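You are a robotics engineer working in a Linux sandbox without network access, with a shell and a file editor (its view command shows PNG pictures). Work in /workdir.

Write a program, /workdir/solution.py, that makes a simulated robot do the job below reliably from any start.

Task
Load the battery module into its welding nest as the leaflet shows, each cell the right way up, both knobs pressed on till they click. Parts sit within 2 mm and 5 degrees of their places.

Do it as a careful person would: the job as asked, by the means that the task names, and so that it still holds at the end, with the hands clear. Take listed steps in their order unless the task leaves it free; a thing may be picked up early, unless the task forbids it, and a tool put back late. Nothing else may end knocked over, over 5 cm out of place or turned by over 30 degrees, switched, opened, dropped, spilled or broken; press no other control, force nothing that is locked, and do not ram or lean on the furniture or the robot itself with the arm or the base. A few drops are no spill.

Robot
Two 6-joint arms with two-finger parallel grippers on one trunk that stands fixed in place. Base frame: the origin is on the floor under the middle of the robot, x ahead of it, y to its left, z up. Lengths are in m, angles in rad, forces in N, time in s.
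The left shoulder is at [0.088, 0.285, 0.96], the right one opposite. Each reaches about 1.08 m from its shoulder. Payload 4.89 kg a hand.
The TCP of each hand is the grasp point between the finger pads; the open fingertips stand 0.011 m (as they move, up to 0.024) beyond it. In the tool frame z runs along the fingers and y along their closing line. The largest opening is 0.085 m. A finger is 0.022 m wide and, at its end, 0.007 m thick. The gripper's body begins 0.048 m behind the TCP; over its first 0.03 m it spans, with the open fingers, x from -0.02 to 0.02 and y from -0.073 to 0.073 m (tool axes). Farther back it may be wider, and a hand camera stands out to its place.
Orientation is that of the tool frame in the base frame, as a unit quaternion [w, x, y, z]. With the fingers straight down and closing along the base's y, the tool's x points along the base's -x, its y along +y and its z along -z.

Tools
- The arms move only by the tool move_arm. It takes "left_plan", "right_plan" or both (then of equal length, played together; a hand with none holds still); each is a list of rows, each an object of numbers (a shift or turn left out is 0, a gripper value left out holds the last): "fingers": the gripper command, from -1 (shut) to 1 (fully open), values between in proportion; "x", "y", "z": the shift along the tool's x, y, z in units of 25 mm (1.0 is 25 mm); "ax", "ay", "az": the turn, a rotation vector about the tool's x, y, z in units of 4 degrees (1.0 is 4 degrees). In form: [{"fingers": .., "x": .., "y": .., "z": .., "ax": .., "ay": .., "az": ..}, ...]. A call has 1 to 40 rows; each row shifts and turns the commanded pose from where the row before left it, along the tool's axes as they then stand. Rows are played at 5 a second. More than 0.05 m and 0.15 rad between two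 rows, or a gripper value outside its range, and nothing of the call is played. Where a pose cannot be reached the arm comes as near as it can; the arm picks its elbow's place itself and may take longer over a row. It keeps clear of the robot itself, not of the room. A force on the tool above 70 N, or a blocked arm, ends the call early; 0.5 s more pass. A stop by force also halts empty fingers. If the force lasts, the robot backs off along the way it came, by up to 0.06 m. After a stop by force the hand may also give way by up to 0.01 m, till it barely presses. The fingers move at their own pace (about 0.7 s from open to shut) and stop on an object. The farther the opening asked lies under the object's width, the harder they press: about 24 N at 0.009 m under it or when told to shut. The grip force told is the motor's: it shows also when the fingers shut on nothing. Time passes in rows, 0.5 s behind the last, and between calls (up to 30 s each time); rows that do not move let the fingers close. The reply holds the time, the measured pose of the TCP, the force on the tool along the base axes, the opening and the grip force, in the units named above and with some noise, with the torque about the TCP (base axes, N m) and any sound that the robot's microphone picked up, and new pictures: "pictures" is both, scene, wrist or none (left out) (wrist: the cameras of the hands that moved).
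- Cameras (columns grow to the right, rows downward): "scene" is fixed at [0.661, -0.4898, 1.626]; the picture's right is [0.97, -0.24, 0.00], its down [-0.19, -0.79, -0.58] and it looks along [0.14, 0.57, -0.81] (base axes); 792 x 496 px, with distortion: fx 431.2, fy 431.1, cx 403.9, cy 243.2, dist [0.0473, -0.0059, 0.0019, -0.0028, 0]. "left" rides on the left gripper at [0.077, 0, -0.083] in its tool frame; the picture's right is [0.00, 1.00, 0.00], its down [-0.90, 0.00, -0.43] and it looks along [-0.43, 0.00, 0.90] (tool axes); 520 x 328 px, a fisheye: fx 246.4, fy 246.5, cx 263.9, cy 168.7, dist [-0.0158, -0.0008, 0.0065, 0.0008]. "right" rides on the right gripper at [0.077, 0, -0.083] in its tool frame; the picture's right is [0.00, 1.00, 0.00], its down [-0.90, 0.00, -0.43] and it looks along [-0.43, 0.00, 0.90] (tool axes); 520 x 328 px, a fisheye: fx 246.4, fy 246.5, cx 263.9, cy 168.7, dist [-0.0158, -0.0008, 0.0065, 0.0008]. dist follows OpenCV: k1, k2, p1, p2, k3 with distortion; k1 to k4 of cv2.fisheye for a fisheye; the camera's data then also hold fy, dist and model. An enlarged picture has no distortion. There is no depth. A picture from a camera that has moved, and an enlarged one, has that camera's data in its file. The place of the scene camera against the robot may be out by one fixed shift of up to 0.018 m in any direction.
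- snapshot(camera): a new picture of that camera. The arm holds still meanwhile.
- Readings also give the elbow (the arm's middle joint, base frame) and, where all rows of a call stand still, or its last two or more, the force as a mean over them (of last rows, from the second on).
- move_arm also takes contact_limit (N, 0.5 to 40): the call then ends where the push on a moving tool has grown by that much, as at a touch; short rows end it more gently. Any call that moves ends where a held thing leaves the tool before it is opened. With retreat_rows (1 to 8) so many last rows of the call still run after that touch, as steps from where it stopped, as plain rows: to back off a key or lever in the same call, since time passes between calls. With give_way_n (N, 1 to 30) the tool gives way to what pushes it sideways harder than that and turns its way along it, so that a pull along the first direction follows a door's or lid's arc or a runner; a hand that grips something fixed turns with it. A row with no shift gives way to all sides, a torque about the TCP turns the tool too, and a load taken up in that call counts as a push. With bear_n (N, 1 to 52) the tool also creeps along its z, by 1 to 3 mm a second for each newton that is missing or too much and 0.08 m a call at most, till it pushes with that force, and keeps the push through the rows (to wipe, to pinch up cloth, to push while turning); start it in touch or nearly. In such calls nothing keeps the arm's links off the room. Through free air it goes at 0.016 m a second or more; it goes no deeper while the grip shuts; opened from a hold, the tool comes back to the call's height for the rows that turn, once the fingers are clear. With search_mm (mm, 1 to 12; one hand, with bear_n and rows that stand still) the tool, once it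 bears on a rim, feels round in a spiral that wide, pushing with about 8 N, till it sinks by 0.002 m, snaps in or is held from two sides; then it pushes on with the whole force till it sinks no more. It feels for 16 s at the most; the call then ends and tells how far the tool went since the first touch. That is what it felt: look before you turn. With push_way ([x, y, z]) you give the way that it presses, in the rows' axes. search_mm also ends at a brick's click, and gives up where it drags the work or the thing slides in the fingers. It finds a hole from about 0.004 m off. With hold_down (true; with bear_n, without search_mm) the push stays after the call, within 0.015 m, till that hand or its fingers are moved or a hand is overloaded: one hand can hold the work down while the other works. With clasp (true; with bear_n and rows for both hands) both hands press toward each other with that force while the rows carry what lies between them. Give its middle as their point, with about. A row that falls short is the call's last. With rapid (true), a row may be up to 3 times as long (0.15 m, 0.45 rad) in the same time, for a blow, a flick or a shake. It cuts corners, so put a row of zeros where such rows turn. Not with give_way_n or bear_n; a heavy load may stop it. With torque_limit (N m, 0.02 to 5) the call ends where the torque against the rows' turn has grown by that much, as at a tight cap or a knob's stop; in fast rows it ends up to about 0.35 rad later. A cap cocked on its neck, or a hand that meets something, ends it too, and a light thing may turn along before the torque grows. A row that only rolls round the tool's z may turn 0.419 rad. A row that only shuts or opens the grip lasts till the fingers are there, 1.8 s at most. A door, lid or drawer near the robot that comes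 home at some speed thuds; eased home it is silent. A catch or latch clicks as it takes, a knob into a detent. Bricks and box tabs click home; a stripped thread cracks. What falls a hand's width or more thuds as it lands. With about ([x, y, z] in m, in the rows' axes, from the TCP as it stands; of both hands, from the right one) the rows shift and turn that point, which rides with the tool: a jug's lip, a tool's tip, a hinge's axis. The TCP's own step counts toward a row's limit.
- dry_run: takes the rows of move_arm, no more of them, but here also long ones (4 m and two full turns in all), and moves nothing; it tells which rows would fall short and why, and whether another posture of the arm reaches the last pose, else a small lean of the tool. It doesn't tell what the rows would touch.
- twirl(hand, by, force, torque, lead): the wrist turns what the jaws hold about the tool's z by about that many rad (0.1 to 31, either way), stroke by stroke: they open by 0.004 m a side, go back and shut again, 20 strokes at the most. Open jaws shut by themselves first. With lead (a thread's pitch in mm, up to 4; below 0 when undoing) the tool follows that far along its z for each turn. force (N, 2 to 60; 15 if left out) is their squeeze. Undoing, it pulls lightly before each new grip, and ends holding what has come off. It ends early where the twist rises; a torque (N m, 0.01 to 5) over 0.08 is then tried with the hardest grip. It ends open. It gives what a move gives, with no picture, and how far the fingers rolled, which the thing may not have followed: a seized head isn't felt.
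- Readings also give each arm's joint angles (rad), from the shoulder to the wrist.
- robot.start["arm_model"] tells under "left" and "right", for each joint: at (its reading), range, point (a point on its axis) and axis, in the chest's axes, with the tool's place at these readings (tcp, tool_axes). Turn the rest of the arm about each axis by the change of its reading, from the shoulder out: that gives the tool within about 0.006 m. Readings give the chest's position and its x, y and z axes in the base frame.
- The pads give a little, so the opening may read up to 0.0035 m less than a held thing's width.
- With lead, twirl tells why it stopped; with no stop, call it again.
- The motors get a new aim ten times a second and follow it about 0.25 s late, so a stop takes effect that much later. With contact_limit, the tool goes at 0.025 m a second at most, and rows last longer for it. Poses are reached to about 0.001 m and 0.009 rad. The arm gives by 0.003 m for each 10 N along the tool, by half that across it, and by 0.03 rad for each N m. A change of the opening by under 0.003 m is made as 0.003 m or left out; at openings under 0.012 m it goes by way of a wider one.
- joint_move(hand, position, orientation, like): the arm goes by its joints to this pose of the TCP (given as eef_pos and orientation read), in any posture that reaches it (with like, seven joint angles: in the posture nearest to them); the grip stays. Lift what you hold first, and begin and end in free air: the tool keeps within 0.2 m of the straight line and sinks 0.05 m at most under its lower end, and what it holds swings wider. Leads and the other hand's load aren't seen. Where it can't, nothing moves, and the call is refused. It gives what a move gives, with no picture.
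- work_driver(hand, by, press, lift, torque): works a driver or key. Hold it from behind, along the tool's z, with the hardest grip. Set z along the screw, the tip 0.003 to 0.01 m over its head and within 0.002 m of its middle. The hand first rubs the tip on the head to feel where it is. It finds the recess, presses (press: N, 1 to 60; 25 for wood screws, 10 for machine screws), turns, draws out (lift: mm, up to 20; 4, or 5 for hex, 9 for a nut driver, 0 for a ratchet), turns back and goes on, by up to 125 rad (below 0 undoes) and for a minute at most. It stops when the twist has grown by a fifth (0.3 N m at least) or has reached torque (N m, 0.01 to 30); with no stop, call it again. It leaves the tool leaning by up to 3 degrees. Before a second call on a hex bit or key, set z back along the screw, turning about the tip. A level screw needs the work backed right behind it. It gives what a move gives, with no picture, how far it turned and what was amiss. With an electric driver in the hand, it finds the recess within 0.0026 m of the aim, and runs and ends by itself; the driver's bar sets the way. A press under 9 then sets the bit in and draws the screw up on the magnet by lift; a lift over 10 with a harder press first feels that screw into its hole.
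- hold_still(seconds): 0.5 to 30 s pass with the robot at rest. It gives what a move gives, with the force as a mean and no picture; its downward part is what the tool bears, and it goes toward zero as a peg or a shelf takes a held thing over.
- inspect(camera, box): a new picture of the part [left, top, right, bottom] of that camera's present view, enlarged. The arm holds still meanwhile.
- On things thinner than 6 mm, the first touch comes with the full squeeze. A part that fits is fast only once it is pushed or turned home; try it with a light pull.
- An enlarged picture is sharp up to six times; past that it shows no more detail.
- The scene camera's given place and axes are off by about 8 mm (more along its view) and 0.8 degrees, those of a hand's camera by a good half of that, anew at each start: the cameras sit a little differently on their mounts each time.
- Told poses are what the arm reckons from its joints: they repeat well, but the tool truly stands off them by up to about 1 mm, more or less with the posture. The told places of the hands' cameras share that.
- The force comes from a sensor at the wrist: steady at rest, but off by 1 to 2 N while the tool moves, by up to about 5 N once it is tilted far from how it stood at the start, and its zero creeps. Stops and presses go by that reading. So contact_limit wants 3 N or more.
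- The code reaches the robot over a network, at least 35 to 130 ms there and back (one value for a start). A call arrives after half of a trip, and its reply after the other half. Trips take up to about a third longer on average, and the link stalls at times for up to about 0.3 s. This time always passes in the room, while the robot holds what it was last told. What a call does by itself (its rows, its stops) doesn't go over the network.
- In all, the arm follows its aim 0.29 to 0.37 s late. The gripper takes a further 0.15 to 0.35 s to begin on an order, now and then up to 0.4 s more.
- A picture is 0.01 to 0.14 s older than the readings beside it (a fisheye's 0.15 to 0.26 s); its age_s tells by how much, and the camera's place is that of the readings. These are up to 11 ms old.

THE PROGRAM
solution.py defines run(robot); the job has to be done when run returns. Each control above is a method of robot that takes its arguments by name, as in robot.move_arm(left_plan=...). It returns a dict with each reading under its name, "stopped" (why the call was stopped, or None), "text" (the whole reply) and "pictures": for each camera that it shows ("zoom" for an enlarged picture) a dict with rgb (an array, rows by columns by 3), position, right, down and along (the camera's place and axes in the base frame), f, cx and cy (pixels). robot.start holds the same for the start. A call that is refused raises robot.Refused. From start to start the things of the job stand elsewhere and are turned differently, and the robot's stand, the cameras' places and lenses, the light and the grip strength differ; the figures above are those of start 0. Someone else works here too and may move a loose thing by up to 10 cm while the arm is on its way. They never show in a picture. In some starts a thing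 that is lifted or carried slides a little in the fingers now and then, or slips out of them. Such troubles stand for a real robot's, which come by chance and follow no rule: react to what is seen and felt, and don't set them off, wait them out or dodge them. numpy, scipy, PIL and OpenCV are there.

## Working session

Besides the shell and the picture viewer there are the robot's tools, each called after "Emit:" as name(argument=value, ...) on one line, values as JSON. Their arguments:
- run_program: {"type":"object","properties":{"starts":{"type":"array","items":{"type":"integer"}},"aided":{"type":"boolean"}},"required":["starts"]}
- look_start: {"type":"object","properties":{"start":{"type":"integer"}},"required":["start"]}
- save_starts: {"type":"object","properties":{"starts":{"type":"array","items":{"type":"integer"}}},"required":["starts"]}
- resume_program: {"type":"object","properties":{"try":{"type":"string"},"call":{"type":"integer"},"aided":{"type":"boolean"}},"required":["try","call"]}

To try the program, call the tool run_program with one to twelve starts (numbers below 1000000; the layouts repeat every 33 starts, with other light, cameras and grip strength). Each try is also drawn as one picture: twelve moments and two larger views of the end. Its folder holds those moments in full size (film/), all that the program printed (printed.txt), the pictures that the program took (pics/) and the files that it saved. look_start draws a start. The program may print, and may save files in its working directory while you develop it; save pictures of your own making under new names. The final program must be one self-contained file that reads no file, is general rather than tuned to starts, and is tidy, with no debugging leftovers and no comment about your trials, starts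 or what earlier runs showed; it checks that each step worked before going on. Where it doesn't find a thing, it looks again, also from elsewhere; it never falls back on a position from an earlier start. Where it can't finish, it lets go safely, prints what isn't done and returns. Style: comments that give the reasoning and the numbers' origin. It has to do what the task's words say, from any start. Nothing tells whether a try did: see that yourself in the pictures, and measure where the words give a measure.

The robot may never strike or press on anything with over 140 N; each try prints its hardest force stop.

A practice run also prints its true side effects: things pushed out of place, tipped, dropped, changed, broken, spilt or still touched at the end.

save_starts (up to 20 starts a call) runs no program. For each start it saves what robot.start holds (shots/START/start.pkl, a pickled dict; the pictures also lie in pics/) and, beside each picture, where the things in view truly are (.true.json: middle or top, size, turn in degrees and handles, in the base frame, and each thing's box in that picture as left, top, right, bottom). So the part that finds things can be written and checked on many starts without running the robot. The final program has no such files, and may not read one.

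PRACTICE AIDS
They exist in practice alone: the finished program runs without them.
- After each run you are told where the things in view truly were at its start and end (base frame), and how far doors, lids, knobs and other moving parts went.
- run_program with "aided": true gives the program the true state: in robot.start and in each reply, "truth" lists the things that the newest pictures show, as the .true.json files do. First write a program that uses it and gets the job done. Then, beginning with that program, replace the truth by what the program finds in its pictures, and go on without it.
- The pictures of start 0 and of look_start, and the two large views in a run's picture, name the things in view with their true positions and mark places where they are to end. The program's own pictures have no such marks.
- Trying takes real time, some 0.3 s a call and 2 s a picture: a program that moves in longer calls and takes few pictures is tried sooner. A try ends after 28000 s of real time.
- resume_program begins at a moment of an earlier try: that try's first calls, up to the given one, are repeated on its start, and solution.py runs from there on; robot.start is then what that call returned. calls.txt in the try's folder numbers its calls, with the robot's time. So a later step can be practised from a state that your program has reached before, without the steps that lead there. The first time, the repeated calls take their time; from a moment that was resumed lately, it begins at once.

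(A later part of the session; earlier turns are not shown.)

View /workdir/view/a.png

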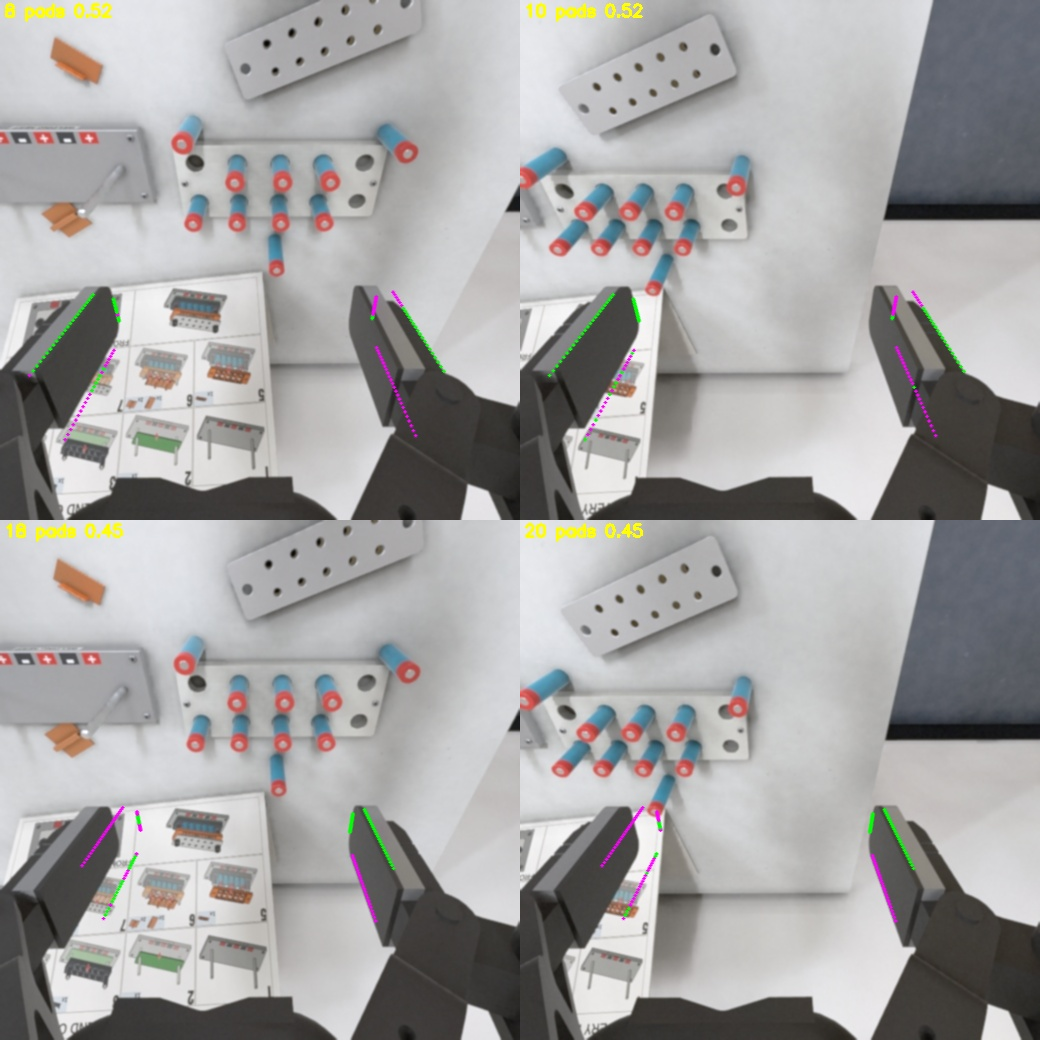

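```bash
cd /workdir; wc -l dev/*.py; cat dev/f_arm.py
```

```text
   155 dev/a_geom.py
   168 dev/b_shape.py
    55 dev/base0.py
    15 dev/build.py
   268 dev/c_parts.py
    25 dev/cmp.py
   218 dev/d_vision.py
   350 dev/e_finding.py
     2 dev/ed.py
    25 dev/ex1.py
    18 dev/ex2.py
    35 dev/ex3.py
    22 dev/ex4.py
    11 dev/ex5.py
    51 dev/ex_base.py
   118 dev/f_arm.py
    39 dev/fake.py
   290 dev/g_plan.py
   242 dev/h_hands.py
   431 dev/i_job.py
    37 dev/lab.py
    37 dev/mc.py
    35 dev/mc2.py
    24 dev/mc3.py
    12 dev/mont.py
    80 dev/off.py
    38 dev/regress.py
    22 dev/stock.py
    21 dev/sumlog.py
    13 dev/t1.py
    14 dev/t10.py
    11 dev/t11.py
    16 dev/t12.py
    26 dev/t13.py
    20 dev/t14.py
    18 dev/t15.py
    14 dev/t16.py
    20 dev/t2.py
    64 dev/t3.py
    33 dev/t4.py
    15 dev/t5.py
    36 dev/t6.py
    22 dev/t7.py
    20 dev/t8.py
    21 dev/t9.py
    11 dev/u1.py
     4 dev/u2.py
     5 dev/u3.py
     4 dev/u4.py
    12 dev/u5.py
    12 dev/u6.py
    10 dev/v.py
    23 dev/x1.py
    38 dev/x2.py
    40 dev/x3.py
   116 dev/z_dev.py
  3482 total


# ----------------------------------------------------------------------------------------------
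# One arm: moving, gripping and looking.
# ----------------------------------------------------------------------------------------------

class Mishap(Exception):
    """A step didn't go as planned; the job takes a new look and tries again."""


class Impasse(Exception):
    """No way is left to go on."""


WIDE_OPEN = 85 * MM
# Where the hand's camera is said to sit. The true place is measured at the start (Arm.calibrate).
CAMERA = pose((0.077, 0, -0.083), np.c_[EY, (-0.903, 0, -0.4297), (-0.4297, 0, 0.903)])


def straight(A, B, step=0.04):
    """Poses from A (left out) to B, at most so far apart and within a row's turn."""
    d = offset(A, B)
    n = int(max(np.linalg.norm(d[:3]) / step, np.linalg.norm(d[3:]) / 0.13)) + 1
    return [nudge(A, d * (i + 1) / n) for i in range(n)]


class Arm:
    def __init__(self, robot, name):
        self.robot, self.name = robot, name
        self.model = Kinematics(robot.start["arm_model"][name], robot.start["chest position"])
        self.side = 1 if name == "left" else -1
        view = robot.start["pictures"][name]
        self.focal, self.centre, self.size = view["f"], np.array([view["cx"], view["cy"]]), view["rgb"].shape[1::-1]
        self.home = shift(0.52, 0.45 * self.side, 1.08) @ pointing_down(np.pi)   # out of the other arm's way
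        self.mount, self.white = CAMERA, None
        self.nest = None   # the nest's pose as this arm last saw it; the arms differ by a millimetre or two
        self.load = self.grip = None   # the thing in the hand, and how it is held
        self.heard = ""
        self.read(robot.start)

    def read(self, reply):
        w, x, y, z = reply[self.name + "_orientation"]
        self.T = pose(reply[self.name + "_eef_pos"], Rotation.from_quat([x, y, z, w]).as_matrix())
        self.wrench = np.r_[reply[self.name + "_contact_force"], reply[self.name + "_wrist_torque"]]
        self.width = reply[self.name + "_grip_width"]
        self.heard += " ".join(line for line in reply["text"].splitlines() if line.startswith("heard"))
        self.reply = reply   # DEV

    @property
    def joints(self):
        return self.model.joints(self.T, slack=0.5)

    def play(self, poses, opening=None, rests=1, **limits):
        """Moves through the poses, one a row. Returns why it stopped early, or None."""
        # Counting from the measured pose makes up for the 0.7 mm by which friction leaves the joints short.
        steps = [offset(A, B) / np.repeat([0.025, 4 * DEG], 3) for A, B in zip([self.T] + poses, poses)]
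        rows = [dict(zip(("x", "y", "z", "ax", "ay", "az"), step.tolist())) for step in steps]
        self.aim = poses[-1] if poses else self.T   # DEV
        rows += [{} for _ in range(rests)]   # the arm catches up in one; over more, the force is averaged
        if opening is not None:
            rows[0]["fingers"] = float(np.clip(2 * opening / WIDE_OPEN - 1, -1, 1))
        for part in np.array_split(np.arange(len(rows)), -(-len(rows) // 40)):
            reply = self.robot.move_arm(**{self.name + "_plan": [rows[i] for i in part]}, **limits)
            self.read(reply)
            note_move(self, len(part), limits)   # DEV
            if self.load and ("left the tool" in (reply["stopped"] or "") or opening is None and not self.grip.holds(self.width)):
                lost, self.load = self.load, None
                lost.state = "loose"
                raise Mishap(f"the {lost.shape.name} slipped out of the fingers")
            if reply["stopped"]:
                return reply["stopped"]
        return None

    def move(self, poses, opening=None):
        """A move that should meet nothing."""
        stopped = self.play(poses, opening)
        if stopped:
            raise Mishap(stopped)

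    def feel(self, poses, force, rests=1):
        """A slow move that ends at a touch. Returns whether it did."""
        return bool(self.play(poses, rests=rests, contact_limit=force))

    def fingers(self, opening):
        self.play([], opening)

    def look(self, points):
        """An enlarged picture of the part of the view that holds these points."""
        X = apply(inv(self.T @ self.mount), points)
        u = self.centre + self.focal * unit(X[:, :2]) * np.arctan2(np.hypot(X[:, 0], X[:, 1]), X[:, 2])[:, None]
        # Beyond 200 px from the middle the fisheye darkens; a box under 90 px shows no more detail.
        low, high = np.maximum(self.centre - 200, 0), np.minimum(self.centre + 200, self.size)
        a, b = np.clip(u.min(axis=0) - 6, low, high), np.clip(u.max(axis=0) + 6, low, high)
        half = np.minimum(max((b - a).max() / 2, 45), (high - low) / 2)
        middle = np.clip((a + b) / 2, low + half, high - half)
        reply = self.robot.inspect(camera=self.name, box=[int(v) for v in np.r_[middle - half, middle + half]])
        hand = finger_solids(self.width) + linkage_solids(self.width) + PALM
        screens = [solid.at(self.T).grown(1.2 * MM) for solid in hand]
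        picture = Picture(reply["pictures"]["zoom"], self.T, self.mount, screens, self.white)
        note_picture(self, picture, reply)   # DEV
        return picture

    def look_at_fingers(self):
        picture = self.look(apply(self.T, [(x, y, z) for x in (-0.012, 0.012) for y in (-0.052, 0.052) for z in (-0.03, 0.016)]))
        picture.tool, picture.screens = np.eye(4), []
        return picture

    def calibrate(self, pictures):
        """The camera's true place on the hand, from where it sees the open pads. It may be 14 mm out."""
        pads, spread = make_pads(self.width), doubt(8, 8, 1.5, 1.5)
        starts = [CAMERA @ shift(x * MM, y * MM, z * MM) @ inv(CAMERA) @ PADS_AXES
                  for x in (-5, 0, 5) for y in (-3, 3) for z in (-12, -6, 0, 6, 12)]
        fit = max((Fit(pads, PADS_AXES, pictures, spread, start=start) for start in starts), key=lambda f: f.score)
        note_fit("pads", fit, PADS_AXES)   # DEV
        if fit.score < 0.65:
            raise Mishap(f"the {self.name} camera doesn't show the fingers clearly")
        self.mount = PADS_AXES @ inv(fit.T) @ CAMERA
        return pads, PADS_AXES, doubt(0.1, 0.1, 0.1, 0.1), pictures
```

```bash
cd /workdir; cat dev/a_geom.py dev/b_shape.py dev/c_parts.py
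```

```text
import contextlib
import functools
import itertools

import cv2
import numpy as np
from scipy.spatial.transform import Rotation

MM = 0.001
DEG = np.pi / 180
EX, EY, EZ = np.eye(3)


# ----------------------------------------------------------------------------------------------
# Poses are 4 x 4 matrices.
# ----------------------------------------------------------------------------------------------

def pose(p=(0, 0, 0), rotation=None):
    T = np.eye(4)
    T[:3, 3] = p
    if rotation is not None:
        T[:3, :3] = rotation
    return T


def turn(vector):
    return Rotation.from_rotvec(np.array(vector, float)).as_matrix()


def turn_vector(rotation):
    return Rotation.from_matrix(rotation).as_rotvec()


def shift(x=0.0, y=0.0, z=0.0):
    return pose((x, y, z))


def spin(axis, angle):
    return pose(rotation=turn(np.asarray(axis) * angle))


def inv(T):
    return pose(-T[:3, :3].T @ T[:3, 3], T[:3, :3].T)


def apply(T, points):
    return np.asarray(points, float) @ T[:3, :3].T + T[:3, 3]


def nudge(T, step):
    """T after a small step (shift, turn) in its own axes."""
    return T @ pose(step[:3], turn(step[3:]))


def offset(A, B):
    """The step that nudges A onto B."""
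    D = inv(A) @ B
    return np.r_[D[:3, 3], turn_vector(D[:3, :3])]


def unit(v):
    v = np.asarray(v, float)
    return v / np.maximum(np.linalg.norm(v, axis=-1, keepdims=True), 1e-12)


def wrap(angle):
    return (angle + np.pi) % (2 * np.pi) - np.pi


def yaw_of(T):
    return np.arctan2(T[1, 0], T[0, 0])


def tilt_of(T):
    return np.arccos(np.clip(T[2, 2], -1, 1))


def flat(x, y, z, yaw=0.0):
    return pose((x, y, z), turn(EZ * yaw))


def raised(T, height):
    return shift(z=height) @ T


def apart(A, B):
    return np.linalg.norm(A[:3, 3] - B[:3, 3])


def pointing_down(heading, pitch=0.0):
    """Tool orientation whose x (the camera's side) has this heading; pitch lifts the camera's side."""
    return spin(EZ, heading) @ spin(EX, np.pi) @ spin(EY, pitch)


class Kinematics:
    """Closed-form model of one arm (three parallel joints between a vertical one and a wrist)."""

    def __init__(self, model, chest):
        points, axes = np.array(model["point"]), np.array(model["axis"])
        self.side = np.sign(axes[0, 2])
        self.foot = np.asarray(chest) + np.r_[points[0, :2], points[1, 2]]
        across = axes[1]
        in_plane = lambda v: np.linalg.norm(v - (v @ across) * across)
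        self.upper = in_plane(points[3] - points[1])
        self.fore = in_plane(points[4] - points[3])
        self.wrist = abs((points[6] - points[5]) @ axes[5])
        self.hand = abs((np.array(model["tcp"]) - points[5]) @ axes[6])
        self.aside = (points[5] - points[0]) @ across
        self.limits = np.delete(np.array(model["range"]), 2, axis=0) + [0.1, -0.1]
        self.limits[2, 0] = 0.42   # a nearly straight elbow tracks badly; this costs 2 cm of reach
        self.limits[4] = 0.3, np.pi - 0.3   # stay off the wrist's singular postures

    def plane(self, q0):
        a = self.side * q0
        return np.array([np.cos(a), np.sin(a), 0]), np.array([-np.sin(a), np.cos(a), 0])

    def links(self, q):
        """Elbow, the wrist's three joints, and the tool's pose."""
        u, v = self.plane(q[0])
        elbow = self.foot + self.upper * (np.sin(q[1]) * u + np.cos(q[1]) * EZ)
        first = elbow + self.fore * (np.sin(q[1] + q[2]) * u + np.cos(q[1] + q[2]) * EZ)
        dip = q[1] + q[2] - q[3]
        e = np.cos(dip) * u - np.sin(dip) * EZ
        second = first + self.aside * v
        third = second + self.wrist * e
        z = -(np.cos(dip) * EZ + np.sin(dip) * u) * np.sin(q[4]) + self.side * np.cos(q[4]) * v
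        x = -e * np.cos(q[5]) - self.side * np.sin(q[5]) * np.cross(z, e)
        return elbow, first, second, third, pose(third + self.hand * z, np.c_[x, np.cross(z, x), z])

    def forward(self, q):
        return self.links(q)[-1]

    def joints(self, T, slack=0.0):
        """Elbow-up joint angles for a tool pose, or None where it is out of reach."""
        x, z = T[:3, 0], T[:3, 2]
        w = T[:3, 3] - self.hand * z - self.foot
        r = np.hypot(w[0], w[1])
        if r < 0.25:
            return None
        q0 = self.side * (np.arctan2(w[1], w[0]) - np.arcsin(self.aside / r))
        u, v = self.plane(q0)
        q4 = np.arccos(np.clip(self.side * z @ v, -1, 1))
        dip = np.arctan2(-z @ u, -z[2])
        e = np.cos(dip) * u - np.sin(dip) * EZ
        a, b = (w - self.wrist * e) @ u, (w - self.wrist * e)[2]
        c = (a * a + b * b - self.upper ** 2 - self.fore ** 2) / (2 * self.upper * self.fore)
        if abs(c) > 1:
            return None
        q2 = np.arccos(c)
        q1 = np.arctan2(a, b) - np.arctan2(self.fore * np.sin(q2), self.upper + self.fore * c)
        q5 = self.side * np.arctan2(np.cross(-e, x) @ z, -e @ x)
        q = np.array([q0, q1, q2, q1 + q2 - dip, q4, q5])
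        if np.any(q < self.limits[:, 0] - slack) or np.any(q > self.limits[:, 1] + slack):
            return None
        return q


# ----------------------------------------------------------------------------------------------
# Shapes: solids for clearance and occlusion, edges for finding a thing's pose in a picture.
# ----------------------------------------------------------------------------------------------

# How a thing stands out from a grey background, as weights on white-balanced red, green, blue.
PLAIN = (0, 0, 0)   # no rule: any change of colour counts
DARK = (-0.33, -0.34, -0.33)
LIGHT = (0.33, 0.34, 0.33)
GREEN = (-0.7, 1.4, -0.7)
WARM = (0.9, 0, -0.9)
RED = (1.0, -0.5, -0.5)
BLUE = (-1.2, 0.4, 0.8)


class Solid:
    """A box or an upright cylinder: half sizes about the origin of its pose."""

    def __init__(self, T, half, round_=False):
        self.T, self.half, self.round = T, np.asarray(half, float), round_
        self.radius = np.linalg.norm(self.half)

    def at(self, T):
        return Solid(T @ self.T, self.half, self.round)

    def grown(self, by):
        return Solid(self.T, self.half + by, self.round)

    def local(self, points):
        return (points - self.T[:3, 3]) @ self.T[:3, :3]

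    def distance(self, points):
        p = self.local(points)
        d = np.abs(p) - self.half
        if self.round:
            d = np.c_[np.hypot(p[:, 0], p[:, 1]) - self.half[0], d[:, 2]]
        return np.linalg.norm(np.maximum(d, 0), axis=1) + np.minimum(d.max(axis=1), 0)

    def hides(self, eye, points):
        """Which of the sight lines from the eye to the points pass through this solid."""
        o = self.local(eye)
        d = self.local(points) - o
        d[np.abs(d) < 1e-9] = 1e-9
        a, b = (-self.half - o) / d, (self.half - o) / d
        enter, leave = np.minimum(a, b).max(axis=1), np.maximum(a, b).min(axis=1)
        if self.round:
            dd = (d[:, :2] ** 2).sum(axis=1)
            middle = -(d[:, :2] @ o[:2]) / dd
            square = middle ** 2 - (o[:2] @ o[:2] - self.half[0] ** 2) / dd
            root = np.sqrt(np.maximum(square, 0))
            enter, leave = np.maximum(enter, middle - root), np.minimum(leave, middle + root)
        return np.maximum(enter, 0) < np.minimum(leave, 1) - 1e-9

    def skin(self, spacing):
        """Points on the surface."""
        grid = [np.linspace(-h, h, max(2, int(np.ceil(2 * h / spacing)) + 1)) for h in self.half]
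        if self.round:
            a = np.linspace(0, 2 * np.pi, max(8, int(2 * np.pi * self.half[0] / spacing)), endpoint=False)
            p = [(self.half[0] * np.cos(b), self.half[0] * np.sin(b), z) for b in a for z in grid[2]]
            p += [(0, 0, -self.half[2]), (0, 0, self.half[2])]
        else:
            p = np.array(list(itertools.product(*grid)))
            p = p[(np.abs(p) > self.half - 1e-9).any(axis=1)]
        return apply(self.T, p)


def block(x, y, z):
    """A box from its ranges in mm."""
    ranges = np.sort(np.array([x, y, z], float)) * MM
    return Solid(pose(ranges.mean(axis=1)), np.diff(ranges)[:, 0] / 2)


def drum(x, y, radius, z):
    """An upright cylinder from its middle, radius and range of height in mm."""
    return Solid(shift(x * MM, y * MM, np.mean(z) * MM), np.array([radius, radius, (z[1] - z[0]) / 2]) * MM, True)


def rectangle(x, y, corner=0.0, spacing=3.0):
    """Points (mm) and outward normals along a rectangle's sides, sparing its corners."""
    points, normals = [], []
    for axis, (along, ends) in enumerate(((y, x), (x, y))):
        n = max(2, round((along[1] - along[0] - 2 * corner) / spacing))
        for s in along[0] + corner + (np.arange(n) + 0.5) / n * (along[1] - along[0] - 2 * corner):
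            for end, sign in zip(ends, (-1, 1)):
                points.append((end, s) if axis == 0 else (s, end))
                normals.append((sign, 0) if axis == 0 else (0, sign))
    return np.array(points, float), np.array(normals, float)


def line(a, b, n, normal):
    return np.linspace(a, b, n), np.tile(np.array(normal, float), (n, 1))


def circle(x, y, radius, n=20):
    a = (np.arange(n) + 0.5) * 2 * np.pi / n
    normals = np.c_[np.cos(a), np.sin(a)]
    return normals * radius + (x, y), normals


class Shape:
    """What is known of one kind of thing. All sizes are given in mm, in the thing's own axes."""

    def __init__(self, name):
        self.name, self.solids, self.rods = name, [], []
        self.edges = np.zeros((0, 16))
        self.turns = [np.eye(4)]   # the turns that change nothing about it
        self.pitch = 0.0   # of its row of holes, if it has one
        self.even = False   # all of one colour, so that an edge with its own body behind it is no outline
        self.twin = None   # a turn that leaves the outline as it is, though not the faint edges within

    def edge(self, outline, z, colour, face=1, hole=False, paint=False, crease=True, faint=False):
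        """An edge between an upright wall and the top (face 1) or bottom (face -1), or a painted line."""
        points, normals = outline
        n = len(points)
        wall = np.c_[normals, np.zeros(n)] * (-1 if hole else 1)
        kind = 3 if faint else 2 if paint else int(crease)
        rows = np.c_[points * MM, np.full(n, z * MM), np.cross(EZ, wall), wall,
                     np.tile(np.r_[EZ * face, colour, kind], (n, 1))]
        self.edges = np.vstack([self.edges, rows])

    def slab(self, outline, z, colour, crease=True):
        self.edge(outline, z[1], colour, crease=crease)
        self.edge(outline, z[0], colour, face=-1, crease=crease)

    def rod(self, x, y, radius, z, colour):
        """The two flanks of an upright cylinder, which depend on where it is seen from."""
        self.rods.append((np.array([x, y]) * MM, radius * MM, np.array(z) * MM, colour))

    def include(self, other, height):
        """Takes in another shape that sits this much higher."""
        edges = other.edges.copy()
        edges[:, 2] += height
        self.edges = np.vstack([self.edges, edges])
        self.solids += other.at(shift(z=height))
        self.rods += [(middle, radius, z + height, colour) for middle, radius, z, colour in other.rods]

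    def at(self, T):
        return [solid.at(T) for solid in self.solids]

    def middle(self, T):
        return apply(T, self.solids[0].T[:3, 3])

    def skin(self, T, spacing=8 * MM):
        return np.vstack([solid.skin(spacing) for solid in self.at(T)])

    def seen_from(self, eye):
        """Points, tangents, outward normals and colours of the edges that face the eye."""
        point, tangent, wall, face, colour = (self.edges[:, i:i + 3] for i in range(0, 15, 3))
        kind = self.edges[:, 15]
        view = unit(eye - point)
        a, b = (wall * view).sum(axis=1), (face * view).sum(axis=1)
        outline = np.where(kind == 2, b > 0.1, (a > 0) != (b > 0)) & (kind != 3)
        crease = (kind == 1) & (a > 0.12) & (b > 0.12) | (kind == 3) & (b > 0.12)
        colour = np.where(outline[:, None], colour, 0)
        rows = [np.c_[point, tangent, wall, colour, crease][outline | crease]]
        for middle, radius, z, tint in self.rods:
            d = eye[:2] - middle
            if np.linalg.norm(d) < 1.3 * radius:
                continue
            shortened = np.linalg.norm(d) / np.linalg.norm(np.r_[d, eye[2] - z.mean()])
            heights = np.linspace(z[0], z[1], max(2, round((z[1] - z[0]) * shortened / (1.8 * MM))))
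            for sign in (-1, 1):
                angle = np.arctan2(d[1], d[0]) + sign * np.arccos(radius / np.linalg.norm(d))
                out = np.array([np.cos(angle), np.sin(angle), 0])
                rows.append([np.r_[middle + radius * out[:2], h, EZ, out, tint, 0] for h in heights])
        rows = np.vstack(rows)
        return rows[:, 0:3], rows[:, 3:6], rows[:, 6:9], rows[:, 9:12], rows[:, 12] > 0


# ----------------------------------------------------------------------------------------------
# The things of the job. Sizes (mm) were measured in calibrated close-up pictures. A part's origin
# is the middle of its underside; x runs along the module toward its right end, as the leaflet
# draws it with the marks in front, and z is up as the part is to be built in.
# ----------------------------------------------------------------------------------------------

TABLE = 0.74   # height of the table top
COLUMNS = (-52, -26, 0, 26, 52)
POCKETS = [(x, y) for x in COLUMNS for y in (13, -13)]
POSTS = (-80, 80)
OUTLINE = rectangle((-92, 92), (-28, 28), corner=6)   # shared by the four long parts
EITHER_WAY, ANY_WAY = ([spin(EZ, a * DEG) for a in range(0, 360, step)] for step in (180, 15))
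NEST_THICKNESS, POST_HEIGHT = 15 * MM, 107 * MM


def make_nest():
    s = Shape("nest")   # its origin is on top of the base plate
    s.solids = [block((-110, 110), (-48, 48), (-15, 0))]
    for x in COLUMNS:
        s.edge(rectangle((x - 10, x + 10), (-46, -32), 1, 2.2), 0, PLAIN, paint=True)
    for x in POSTS:
        s.solids.append(drum(x, 0, 5, (0, 106)))
        s.rod(x, 0, 5, (12, 103), PLAIN)
        s.edge(circle(x, 0, 5, 16), 104.5, PLAIN, crease=False)
        for y in (-38, 38):
            s.edge(circle(x * 1.25, y, 4.6, 10), 0.3, PLAIN, paint=True)
    return s


def make_leaflet():
    s = Shape("leaflet")   # an A3 board; its origin is the middle of its lower edge, and z points out of the print
    s.solids = [block((-210, 210), (0, 297), (-3, 0))]
    s.edge(rectangle((20.8, 179.2), (10.8, 80.6), 2, 5), 0, DARK, paint=True)   # the drawing "from above"
    for x in 100 + 0.72 * np.array(COLUMNS):
        s.edge(rectangle((x - 7.4, x + 7.4), (11, 22.7), 1, 2.5), 0, PLAIN, paint=True)
    s.edge(line((-200, 0), (200, 0), 50, (0, -1)), 0, LIGHT, paint=True)
    return s


def make_tray():
    s = Shape("cell tray")
    s.solids = [block((-128, 128), (-50, 50), (0, 18))]
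    s.edge(rectangle((-128, 128), (-50, 50), 5, 5), 18, LIGHT, crease=False)
    for x in (-120, 120):
        s.edge(circle(x, 0, 4.6, 10), 18, PLAIN, paint=True)
    return s


def make_rails():
    s = Shape("rails")
    for y in (-45, 45):
        s.solids.append(block((-150, 150), (y - 6, y + 6), (0, 10)))
        s.edge(rectangle((-150, 150), (y - 6, y + 6), 1, 5), 10, LIGHT, crease=False)
    return s


def make_plate():
    s = Shape("insulating plate")
    s.solids = [block((-92, 92), (-28, 28), (0, 4))]
    s.turns = EITHER_WAY
    s.slab(OUTLINE, (0, 4), GREEN, crease=False)
    for x in POSTS:
        s.edge(circle(x, 0, 5.25, 20), 4, GREEN, hole=True, crease=False)
    return s


def make_lower_frame():
    s = Shape("lower cell frame")
    s.solids = [block((-92, 92), (-28, 28), (0, 19))]
    s.turns = EITHER_WAY
    s.slab(OUTLINE, (0, 20), DARK)
    for x, y in POCKETS:
        s.edge(circle(x, y, 10.75, 14), 18.6, LIGHT, hole=True, paint=True)   # below the pocket's chamfer
    for x in POSTS:
        s.solids.append(drum(x, 0, 9.5, (0, 58)))
        s.rod(x, 0, 9.5, (36, 56), DARK)
        s.edge(circle(x, 0, 9.5), 58, DARK)
        s.edge(circle(x, 0, 5.45, 14), 58, LIGHT, hole=True, paint=True)
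    return s


def make_upper_frame():
    s = Shape("upper cell frame")
    s.solids = [block((-92, 92), (-28, 28), (0, 12))]
    s.slab(OUTLINE, (0, 12), WARM)
    s.edge(rectangle((-66, 66), (-28, 28), 1), 16, WARM, crease=False)
    for x, y in POCKETS:
        s.edge(circle(x, y, 10.8, 16), 12, WARM, hole=True, crease=False)
    for x in POSTS:
        s.edge(circle(x, 0, 5.2, 14), 12, WARM, hole=True)
    # Walls 4 mm high part the top into two wide bays for the bridges and a narrow one at the right end.
    s.solids += [block((-66, 66), (25 * side, 28 * side), (11, 16)) for side in (-1, 1)]
    s.solids += [block((x - 1, x + 1), (-28, 28), (11, 16)) for x in (-65, -13, 39, 65)]
    for x, side in itertools.product((-13, 39), (-1, 1)):
        s.edge(line((x + 0.9 * side, -24), (x + 0.9 * side, 24), 16, (side, 0)), 16, PLAIN, faint=True)
    s.twin = spin(EZ, np.pi)
    return s


def make_mask():
    s = Shape("welding mask")   # a 5 mm plate on ten nozzles
    s.solids = [block((-92, 92), (-28, 28), (15, 20)), block((-59, 59), (-20, 20), (0, 15))]
    s.turns = EITHER_WAY
    s.slab(rectangle((-92, 92), (-28, 28), 6, 5), (15, 20), PLAIN)
    for x, y in POCKETS:
        s.edge(circle(x, y, 4, 12), 20, LIGHT, hole=True, paint=True)
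    for x in POSTS:
        s.edge(circle(x, 0, 5.3, 14), 20, PLAIN, hole=True, paint=True)
    return s


def make_bridge():
    s = Shape("bridge bus bar")   # 2 mm sheet, bent to a hollow ridge
    s.solids = [block((-24, 24), (-24, 24), (0, 2)), block((-4, 4), (-24, 24), (0, 12))]
    s.turns, s.twin = EITHER_WAY, spin(EZ, np.pi / 2)
    for side in (-1, 1):
        s.slab(line((24.2 * side, -23), (24.2 * side, 23), 24, (side, 0)), (0.1, 1.9), WARM, crease=False)
        for end in (-1, 1):
            s.slab(line((5 * side, 24.2 * end), (23 * side, 24.2 * end), 10, (0, end)), (0.1, 1.9), WARM, crease=False)
    top = rectangle((-3.9, 3.9), (-24.2, 24.2), 0.5, 2)
    s.edge(top, 11.9, PLAIN, faint=True)
    s.edge(top, 11.9, PLAIN, crease=False)
    return s


def make_terminal():
    s = Shape("terminal bus bar")
    s.solids = [block((-11, 11), (-24, 24), (0, 2)), block((9.2, 11.2), (-14, 14), (0, 13))]
    s.twin = spin(EZ, np.pi)
    s.slab(rectangle((-11.2, 11.2), (-24.2, 24.2), 1, 2), (0.1, 1.9), WARM, crease=False)
    top = rectangle((9.3, 11.1), (-14, 14), 0.2, 2)
    s.edge(top, 12.9, PLAIN, faint=True)
    s.edge(top, 12.9, PLAIN, crease=False)
    for y in (-13.1, 13.1):
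        s.rod(10.2, y, 1, (3.5, 12), PLAIN)
    return s


def make_cell():
    s = Shape("battery cell")   # z points to the red end
    s.solids = [drum(0, 0, 10.5, (0, 70))]
    s.turns = ANY_WAY
    s.rod(0, 0, 10.5, (1, 57), BLUE)
    s.rod(0, 0, 10.5, (61, 69), RED)
    s.edge(circle(0, 0, 10.5, 48), 69.4, RED, crease=False)
    s.edge(circle(0, 0, 4.55, 20), 70, RED, hole=True, paint=True)
    s.edge(circle(0, 0, 10.5, 48), 0.3, BLUE, face=-1, crease=False)
    s.edge(circle(0, 0, 9, 32), 0, BLUE, face=-1, hole=True, paint=True)
    return s


def make_knob():
    s = Shape("knob")   # its bore opens downward
    s.solids = [drum(0, 0, 11, (0, 20)), drum(0, 0, 8.5, (20, 22.5))]
    s.turns = ANY_WAY
    s.rod(0, 0, 10.9, (1, 19), DARK)
    s.edge(circle(0, 0, 10.9, 48), 0.3, DARK, face=-1, crease=False)
    s.edge(circle(0, 0, 10.9, 48), 19.9, DARK, crease=False)
    s.edge(circle(0, 0, 8.5, 36), 22.5, DARK, crease=False)
    return s


NEST, LEAFLET, TRAY, RAILS = make_nest(), make_leaflet(), make_tray(), make_rails()
PLATE, LOWER, UPPER, MASK = make_plate(), make_lower_frame(), make_upper_frame(), make_mask()
BRIDGE, TERMINAL, CELL, KNOB = make_bridge(), make_terminal(), make_cell(), make_knob()
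LONG_PARTS, BARS = (PLATE, LOWER, UPPER, MASK), (BRIDGE, TERMINAL)
LOWER.pitch = UPPER.pitch = MASK.pitch = 26 * MM
BRIDGE.even = TERMINAL.even = KNOB.even = True


def tipped(shape, degrees):
    """The pose of a thing that is tipped about its y: it touches the ground, with its middle over the origin."""
    T = spin(EY, degrees * DEG) @ inv(shape.solids[0].T)
    return raised(T, -shape.skin(T, 1)[:, 2].min())


def toppled(shape, T):
    """Where a thing that is let go at T comes to rest: a tilted bar falls upright, about its lowest edge.

    By their centres of mass a bridge does so from up to 82 degrees, the terminal from between -79 and 74."""
    if shape not in BARS or tilt_of(T) > 80 * DEG:
        return T
    pivot = min(shape.skin(T, 1), key=lambda point: point[2])
    return pose(pivot, turn(unit(np.cross(T[:3, 2], EZ)) * tilt_of(T))) @ pose(-pivot) @ T


KNOB.twin = tipped(KNOB, 180)
# The tilts at which the small things can come to rest after a fall: upright, on a side or the tab, or on their backs.
RESTS = {CELL: (0, 90, 180), KNOB: (0, 90, 180), TERMINAL: (0, 90, -152), BRIDGE: (0, 153, 180)}


class Place:
    """Where a part belongs, in the nest's axes. It meets its guide (post, pocket, bay) entry above its seat."""

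    def __init__(self, name, shape, x, y, z, entry, gaps=(0,), turned=np.eye(4)):
        self.name, self.shape, self.T = name, shape, shift(x * MM, y * MM, z * MM) @ turned
        self.entry = entry * MM
        self.gaps = np.array(gaps) * MM   # where the fingers have no room, it is let go that high in its guide
        self.thing = None   # the thing that sits there


def places(plus):
    """The leaflet's steps in order; plus tells which columns the nest marks with +."""
    cells = [Place(f"cell {i + 1} of the {row} row", CELL, x, y, 4, 20, (0, 14), tipped(CELL, 0 if plus[i] else 180))
             for row, y in (("back", 13), ("front", -13)) for i, x in enumerate(COLUMNS)]
    return [Place("insulating plate", PLATE, 0, 0, 0, 107, (0, 2, 3.5)),
            Place("lower cell frame", LOWER, 0, 0, 4, 103), *cells,
            Place("upper cell frame", UPPER, 0, 0, 62, 45),
            Place("terminal bus bar", TERMINAL, 52, 0, 74, 4, (1.5, 2.5)),
            Place("left bridge bus bar", BRIDGE, -39, 0, 74, 4, (1.5, 2.5)),
            Place("middle bridge bus bar", BRIDGE, 13, 0, 74, 4, (1.5, 2.5)),
            Place("welding mask", MASK, 0, 0, 76, 16),
            Place("left knob", KNOB, -80, 0, 96, 11),
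            Place("right knob", KNOB, 80, 0, 96, 11)]


# The gripper, in the tool's axes.

def fingertip(opening):
    """How far the fingertips stand beyond the TCP: they ride on 57 mm links (found by touching the table)."""
    return np.sqrt((57 * MM) ** 2 - (opening / 2 - 5.5 * MM) ** 2) - 32.7 * MM


def strut(a, b, width, thickness):
    """A link from a to b (y, z in mm), this wide along x."""
    a, b = np.r_[0, a] * MM, np.r_[0, b] * MM
    z = unit(b - a)
    return Solid(pose((a + b) / 2, np.c_[EX, np.cross(z, EX), z]),
                 (width / 2 * MM, thickness / 2 * MM, np.linalg.norm(b - a) / 2 + 6 * MM))


def finger_solids(opening):
    y, tip = opening / 2 / MM, fingertip(opening) / MM
    solids = []
    for side in (-1, 1):
        pad = (side * y, side * (y + 7))
        solids += [block((-11, 11), pad, (tip - 38, tip - 3)), block((-8, 8), pad, (tip - 3, tip)),
                   block((-7.5, 7.5), (side * (y + 7), side * (y + 13)), (tip - 42, tip - 5))]
    return solids


def linkage_solids(opening):
    y, tip = opening / 2 / MM, fingertip(opening) / MM
    solids = []
    for side in (-1, 1):
        solids += [strut((side * (y + 7), tip - 48), (side * (y + 25), tip - 53), 28, 20),
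                   strut((side * (y + 7), tip - 48), (side * 13, -81), 39, 13),
                   strut((side * (y + 25), tip - 53), (side * (58 + y / 6), -82), 28, 16)]
    return solids


PALM = [block((-20, 20), (-42, 42), (-90, -48))]
HOUSINGS = [drum(0, 0, 43, (-200, -86)), block((-56, -25), (-20, 20), (-132, -88)),   # base, and the box on its back
            block((58, 104), (-18, 18), (-118, -76)), block((30, 90), (-12, 12), (-150, -100))]   # camera, bracket
PADS_AXES = pose(rotation=np.c_[EZ, EX, EY])


def make_pads(opening):
    """Edges of the two pads, in axes whose z is the closing line: far side, tip, and the rubber's front seam."""
    s = Shape("pads")
    y, tip = opening / 2 / MM, fingertip(opening) / MM
    for side in (-1, 1):
        s.edge(line((tip - 35, -11), (tip - 7, -11), 24, (0, -1)), side * y, DARK, face=-side, crease=False)
        s.edge(line((tip, -5), (tip, 4), 16, (1, 0)), side * y, DARK, face=-side, crease=False)
        s.edge(line((tip - 35, 11), (tip - 7, 11), 24, (0, 1)), side * (y + 1.5), DARK, face=-side, paint=True)
    return s
```

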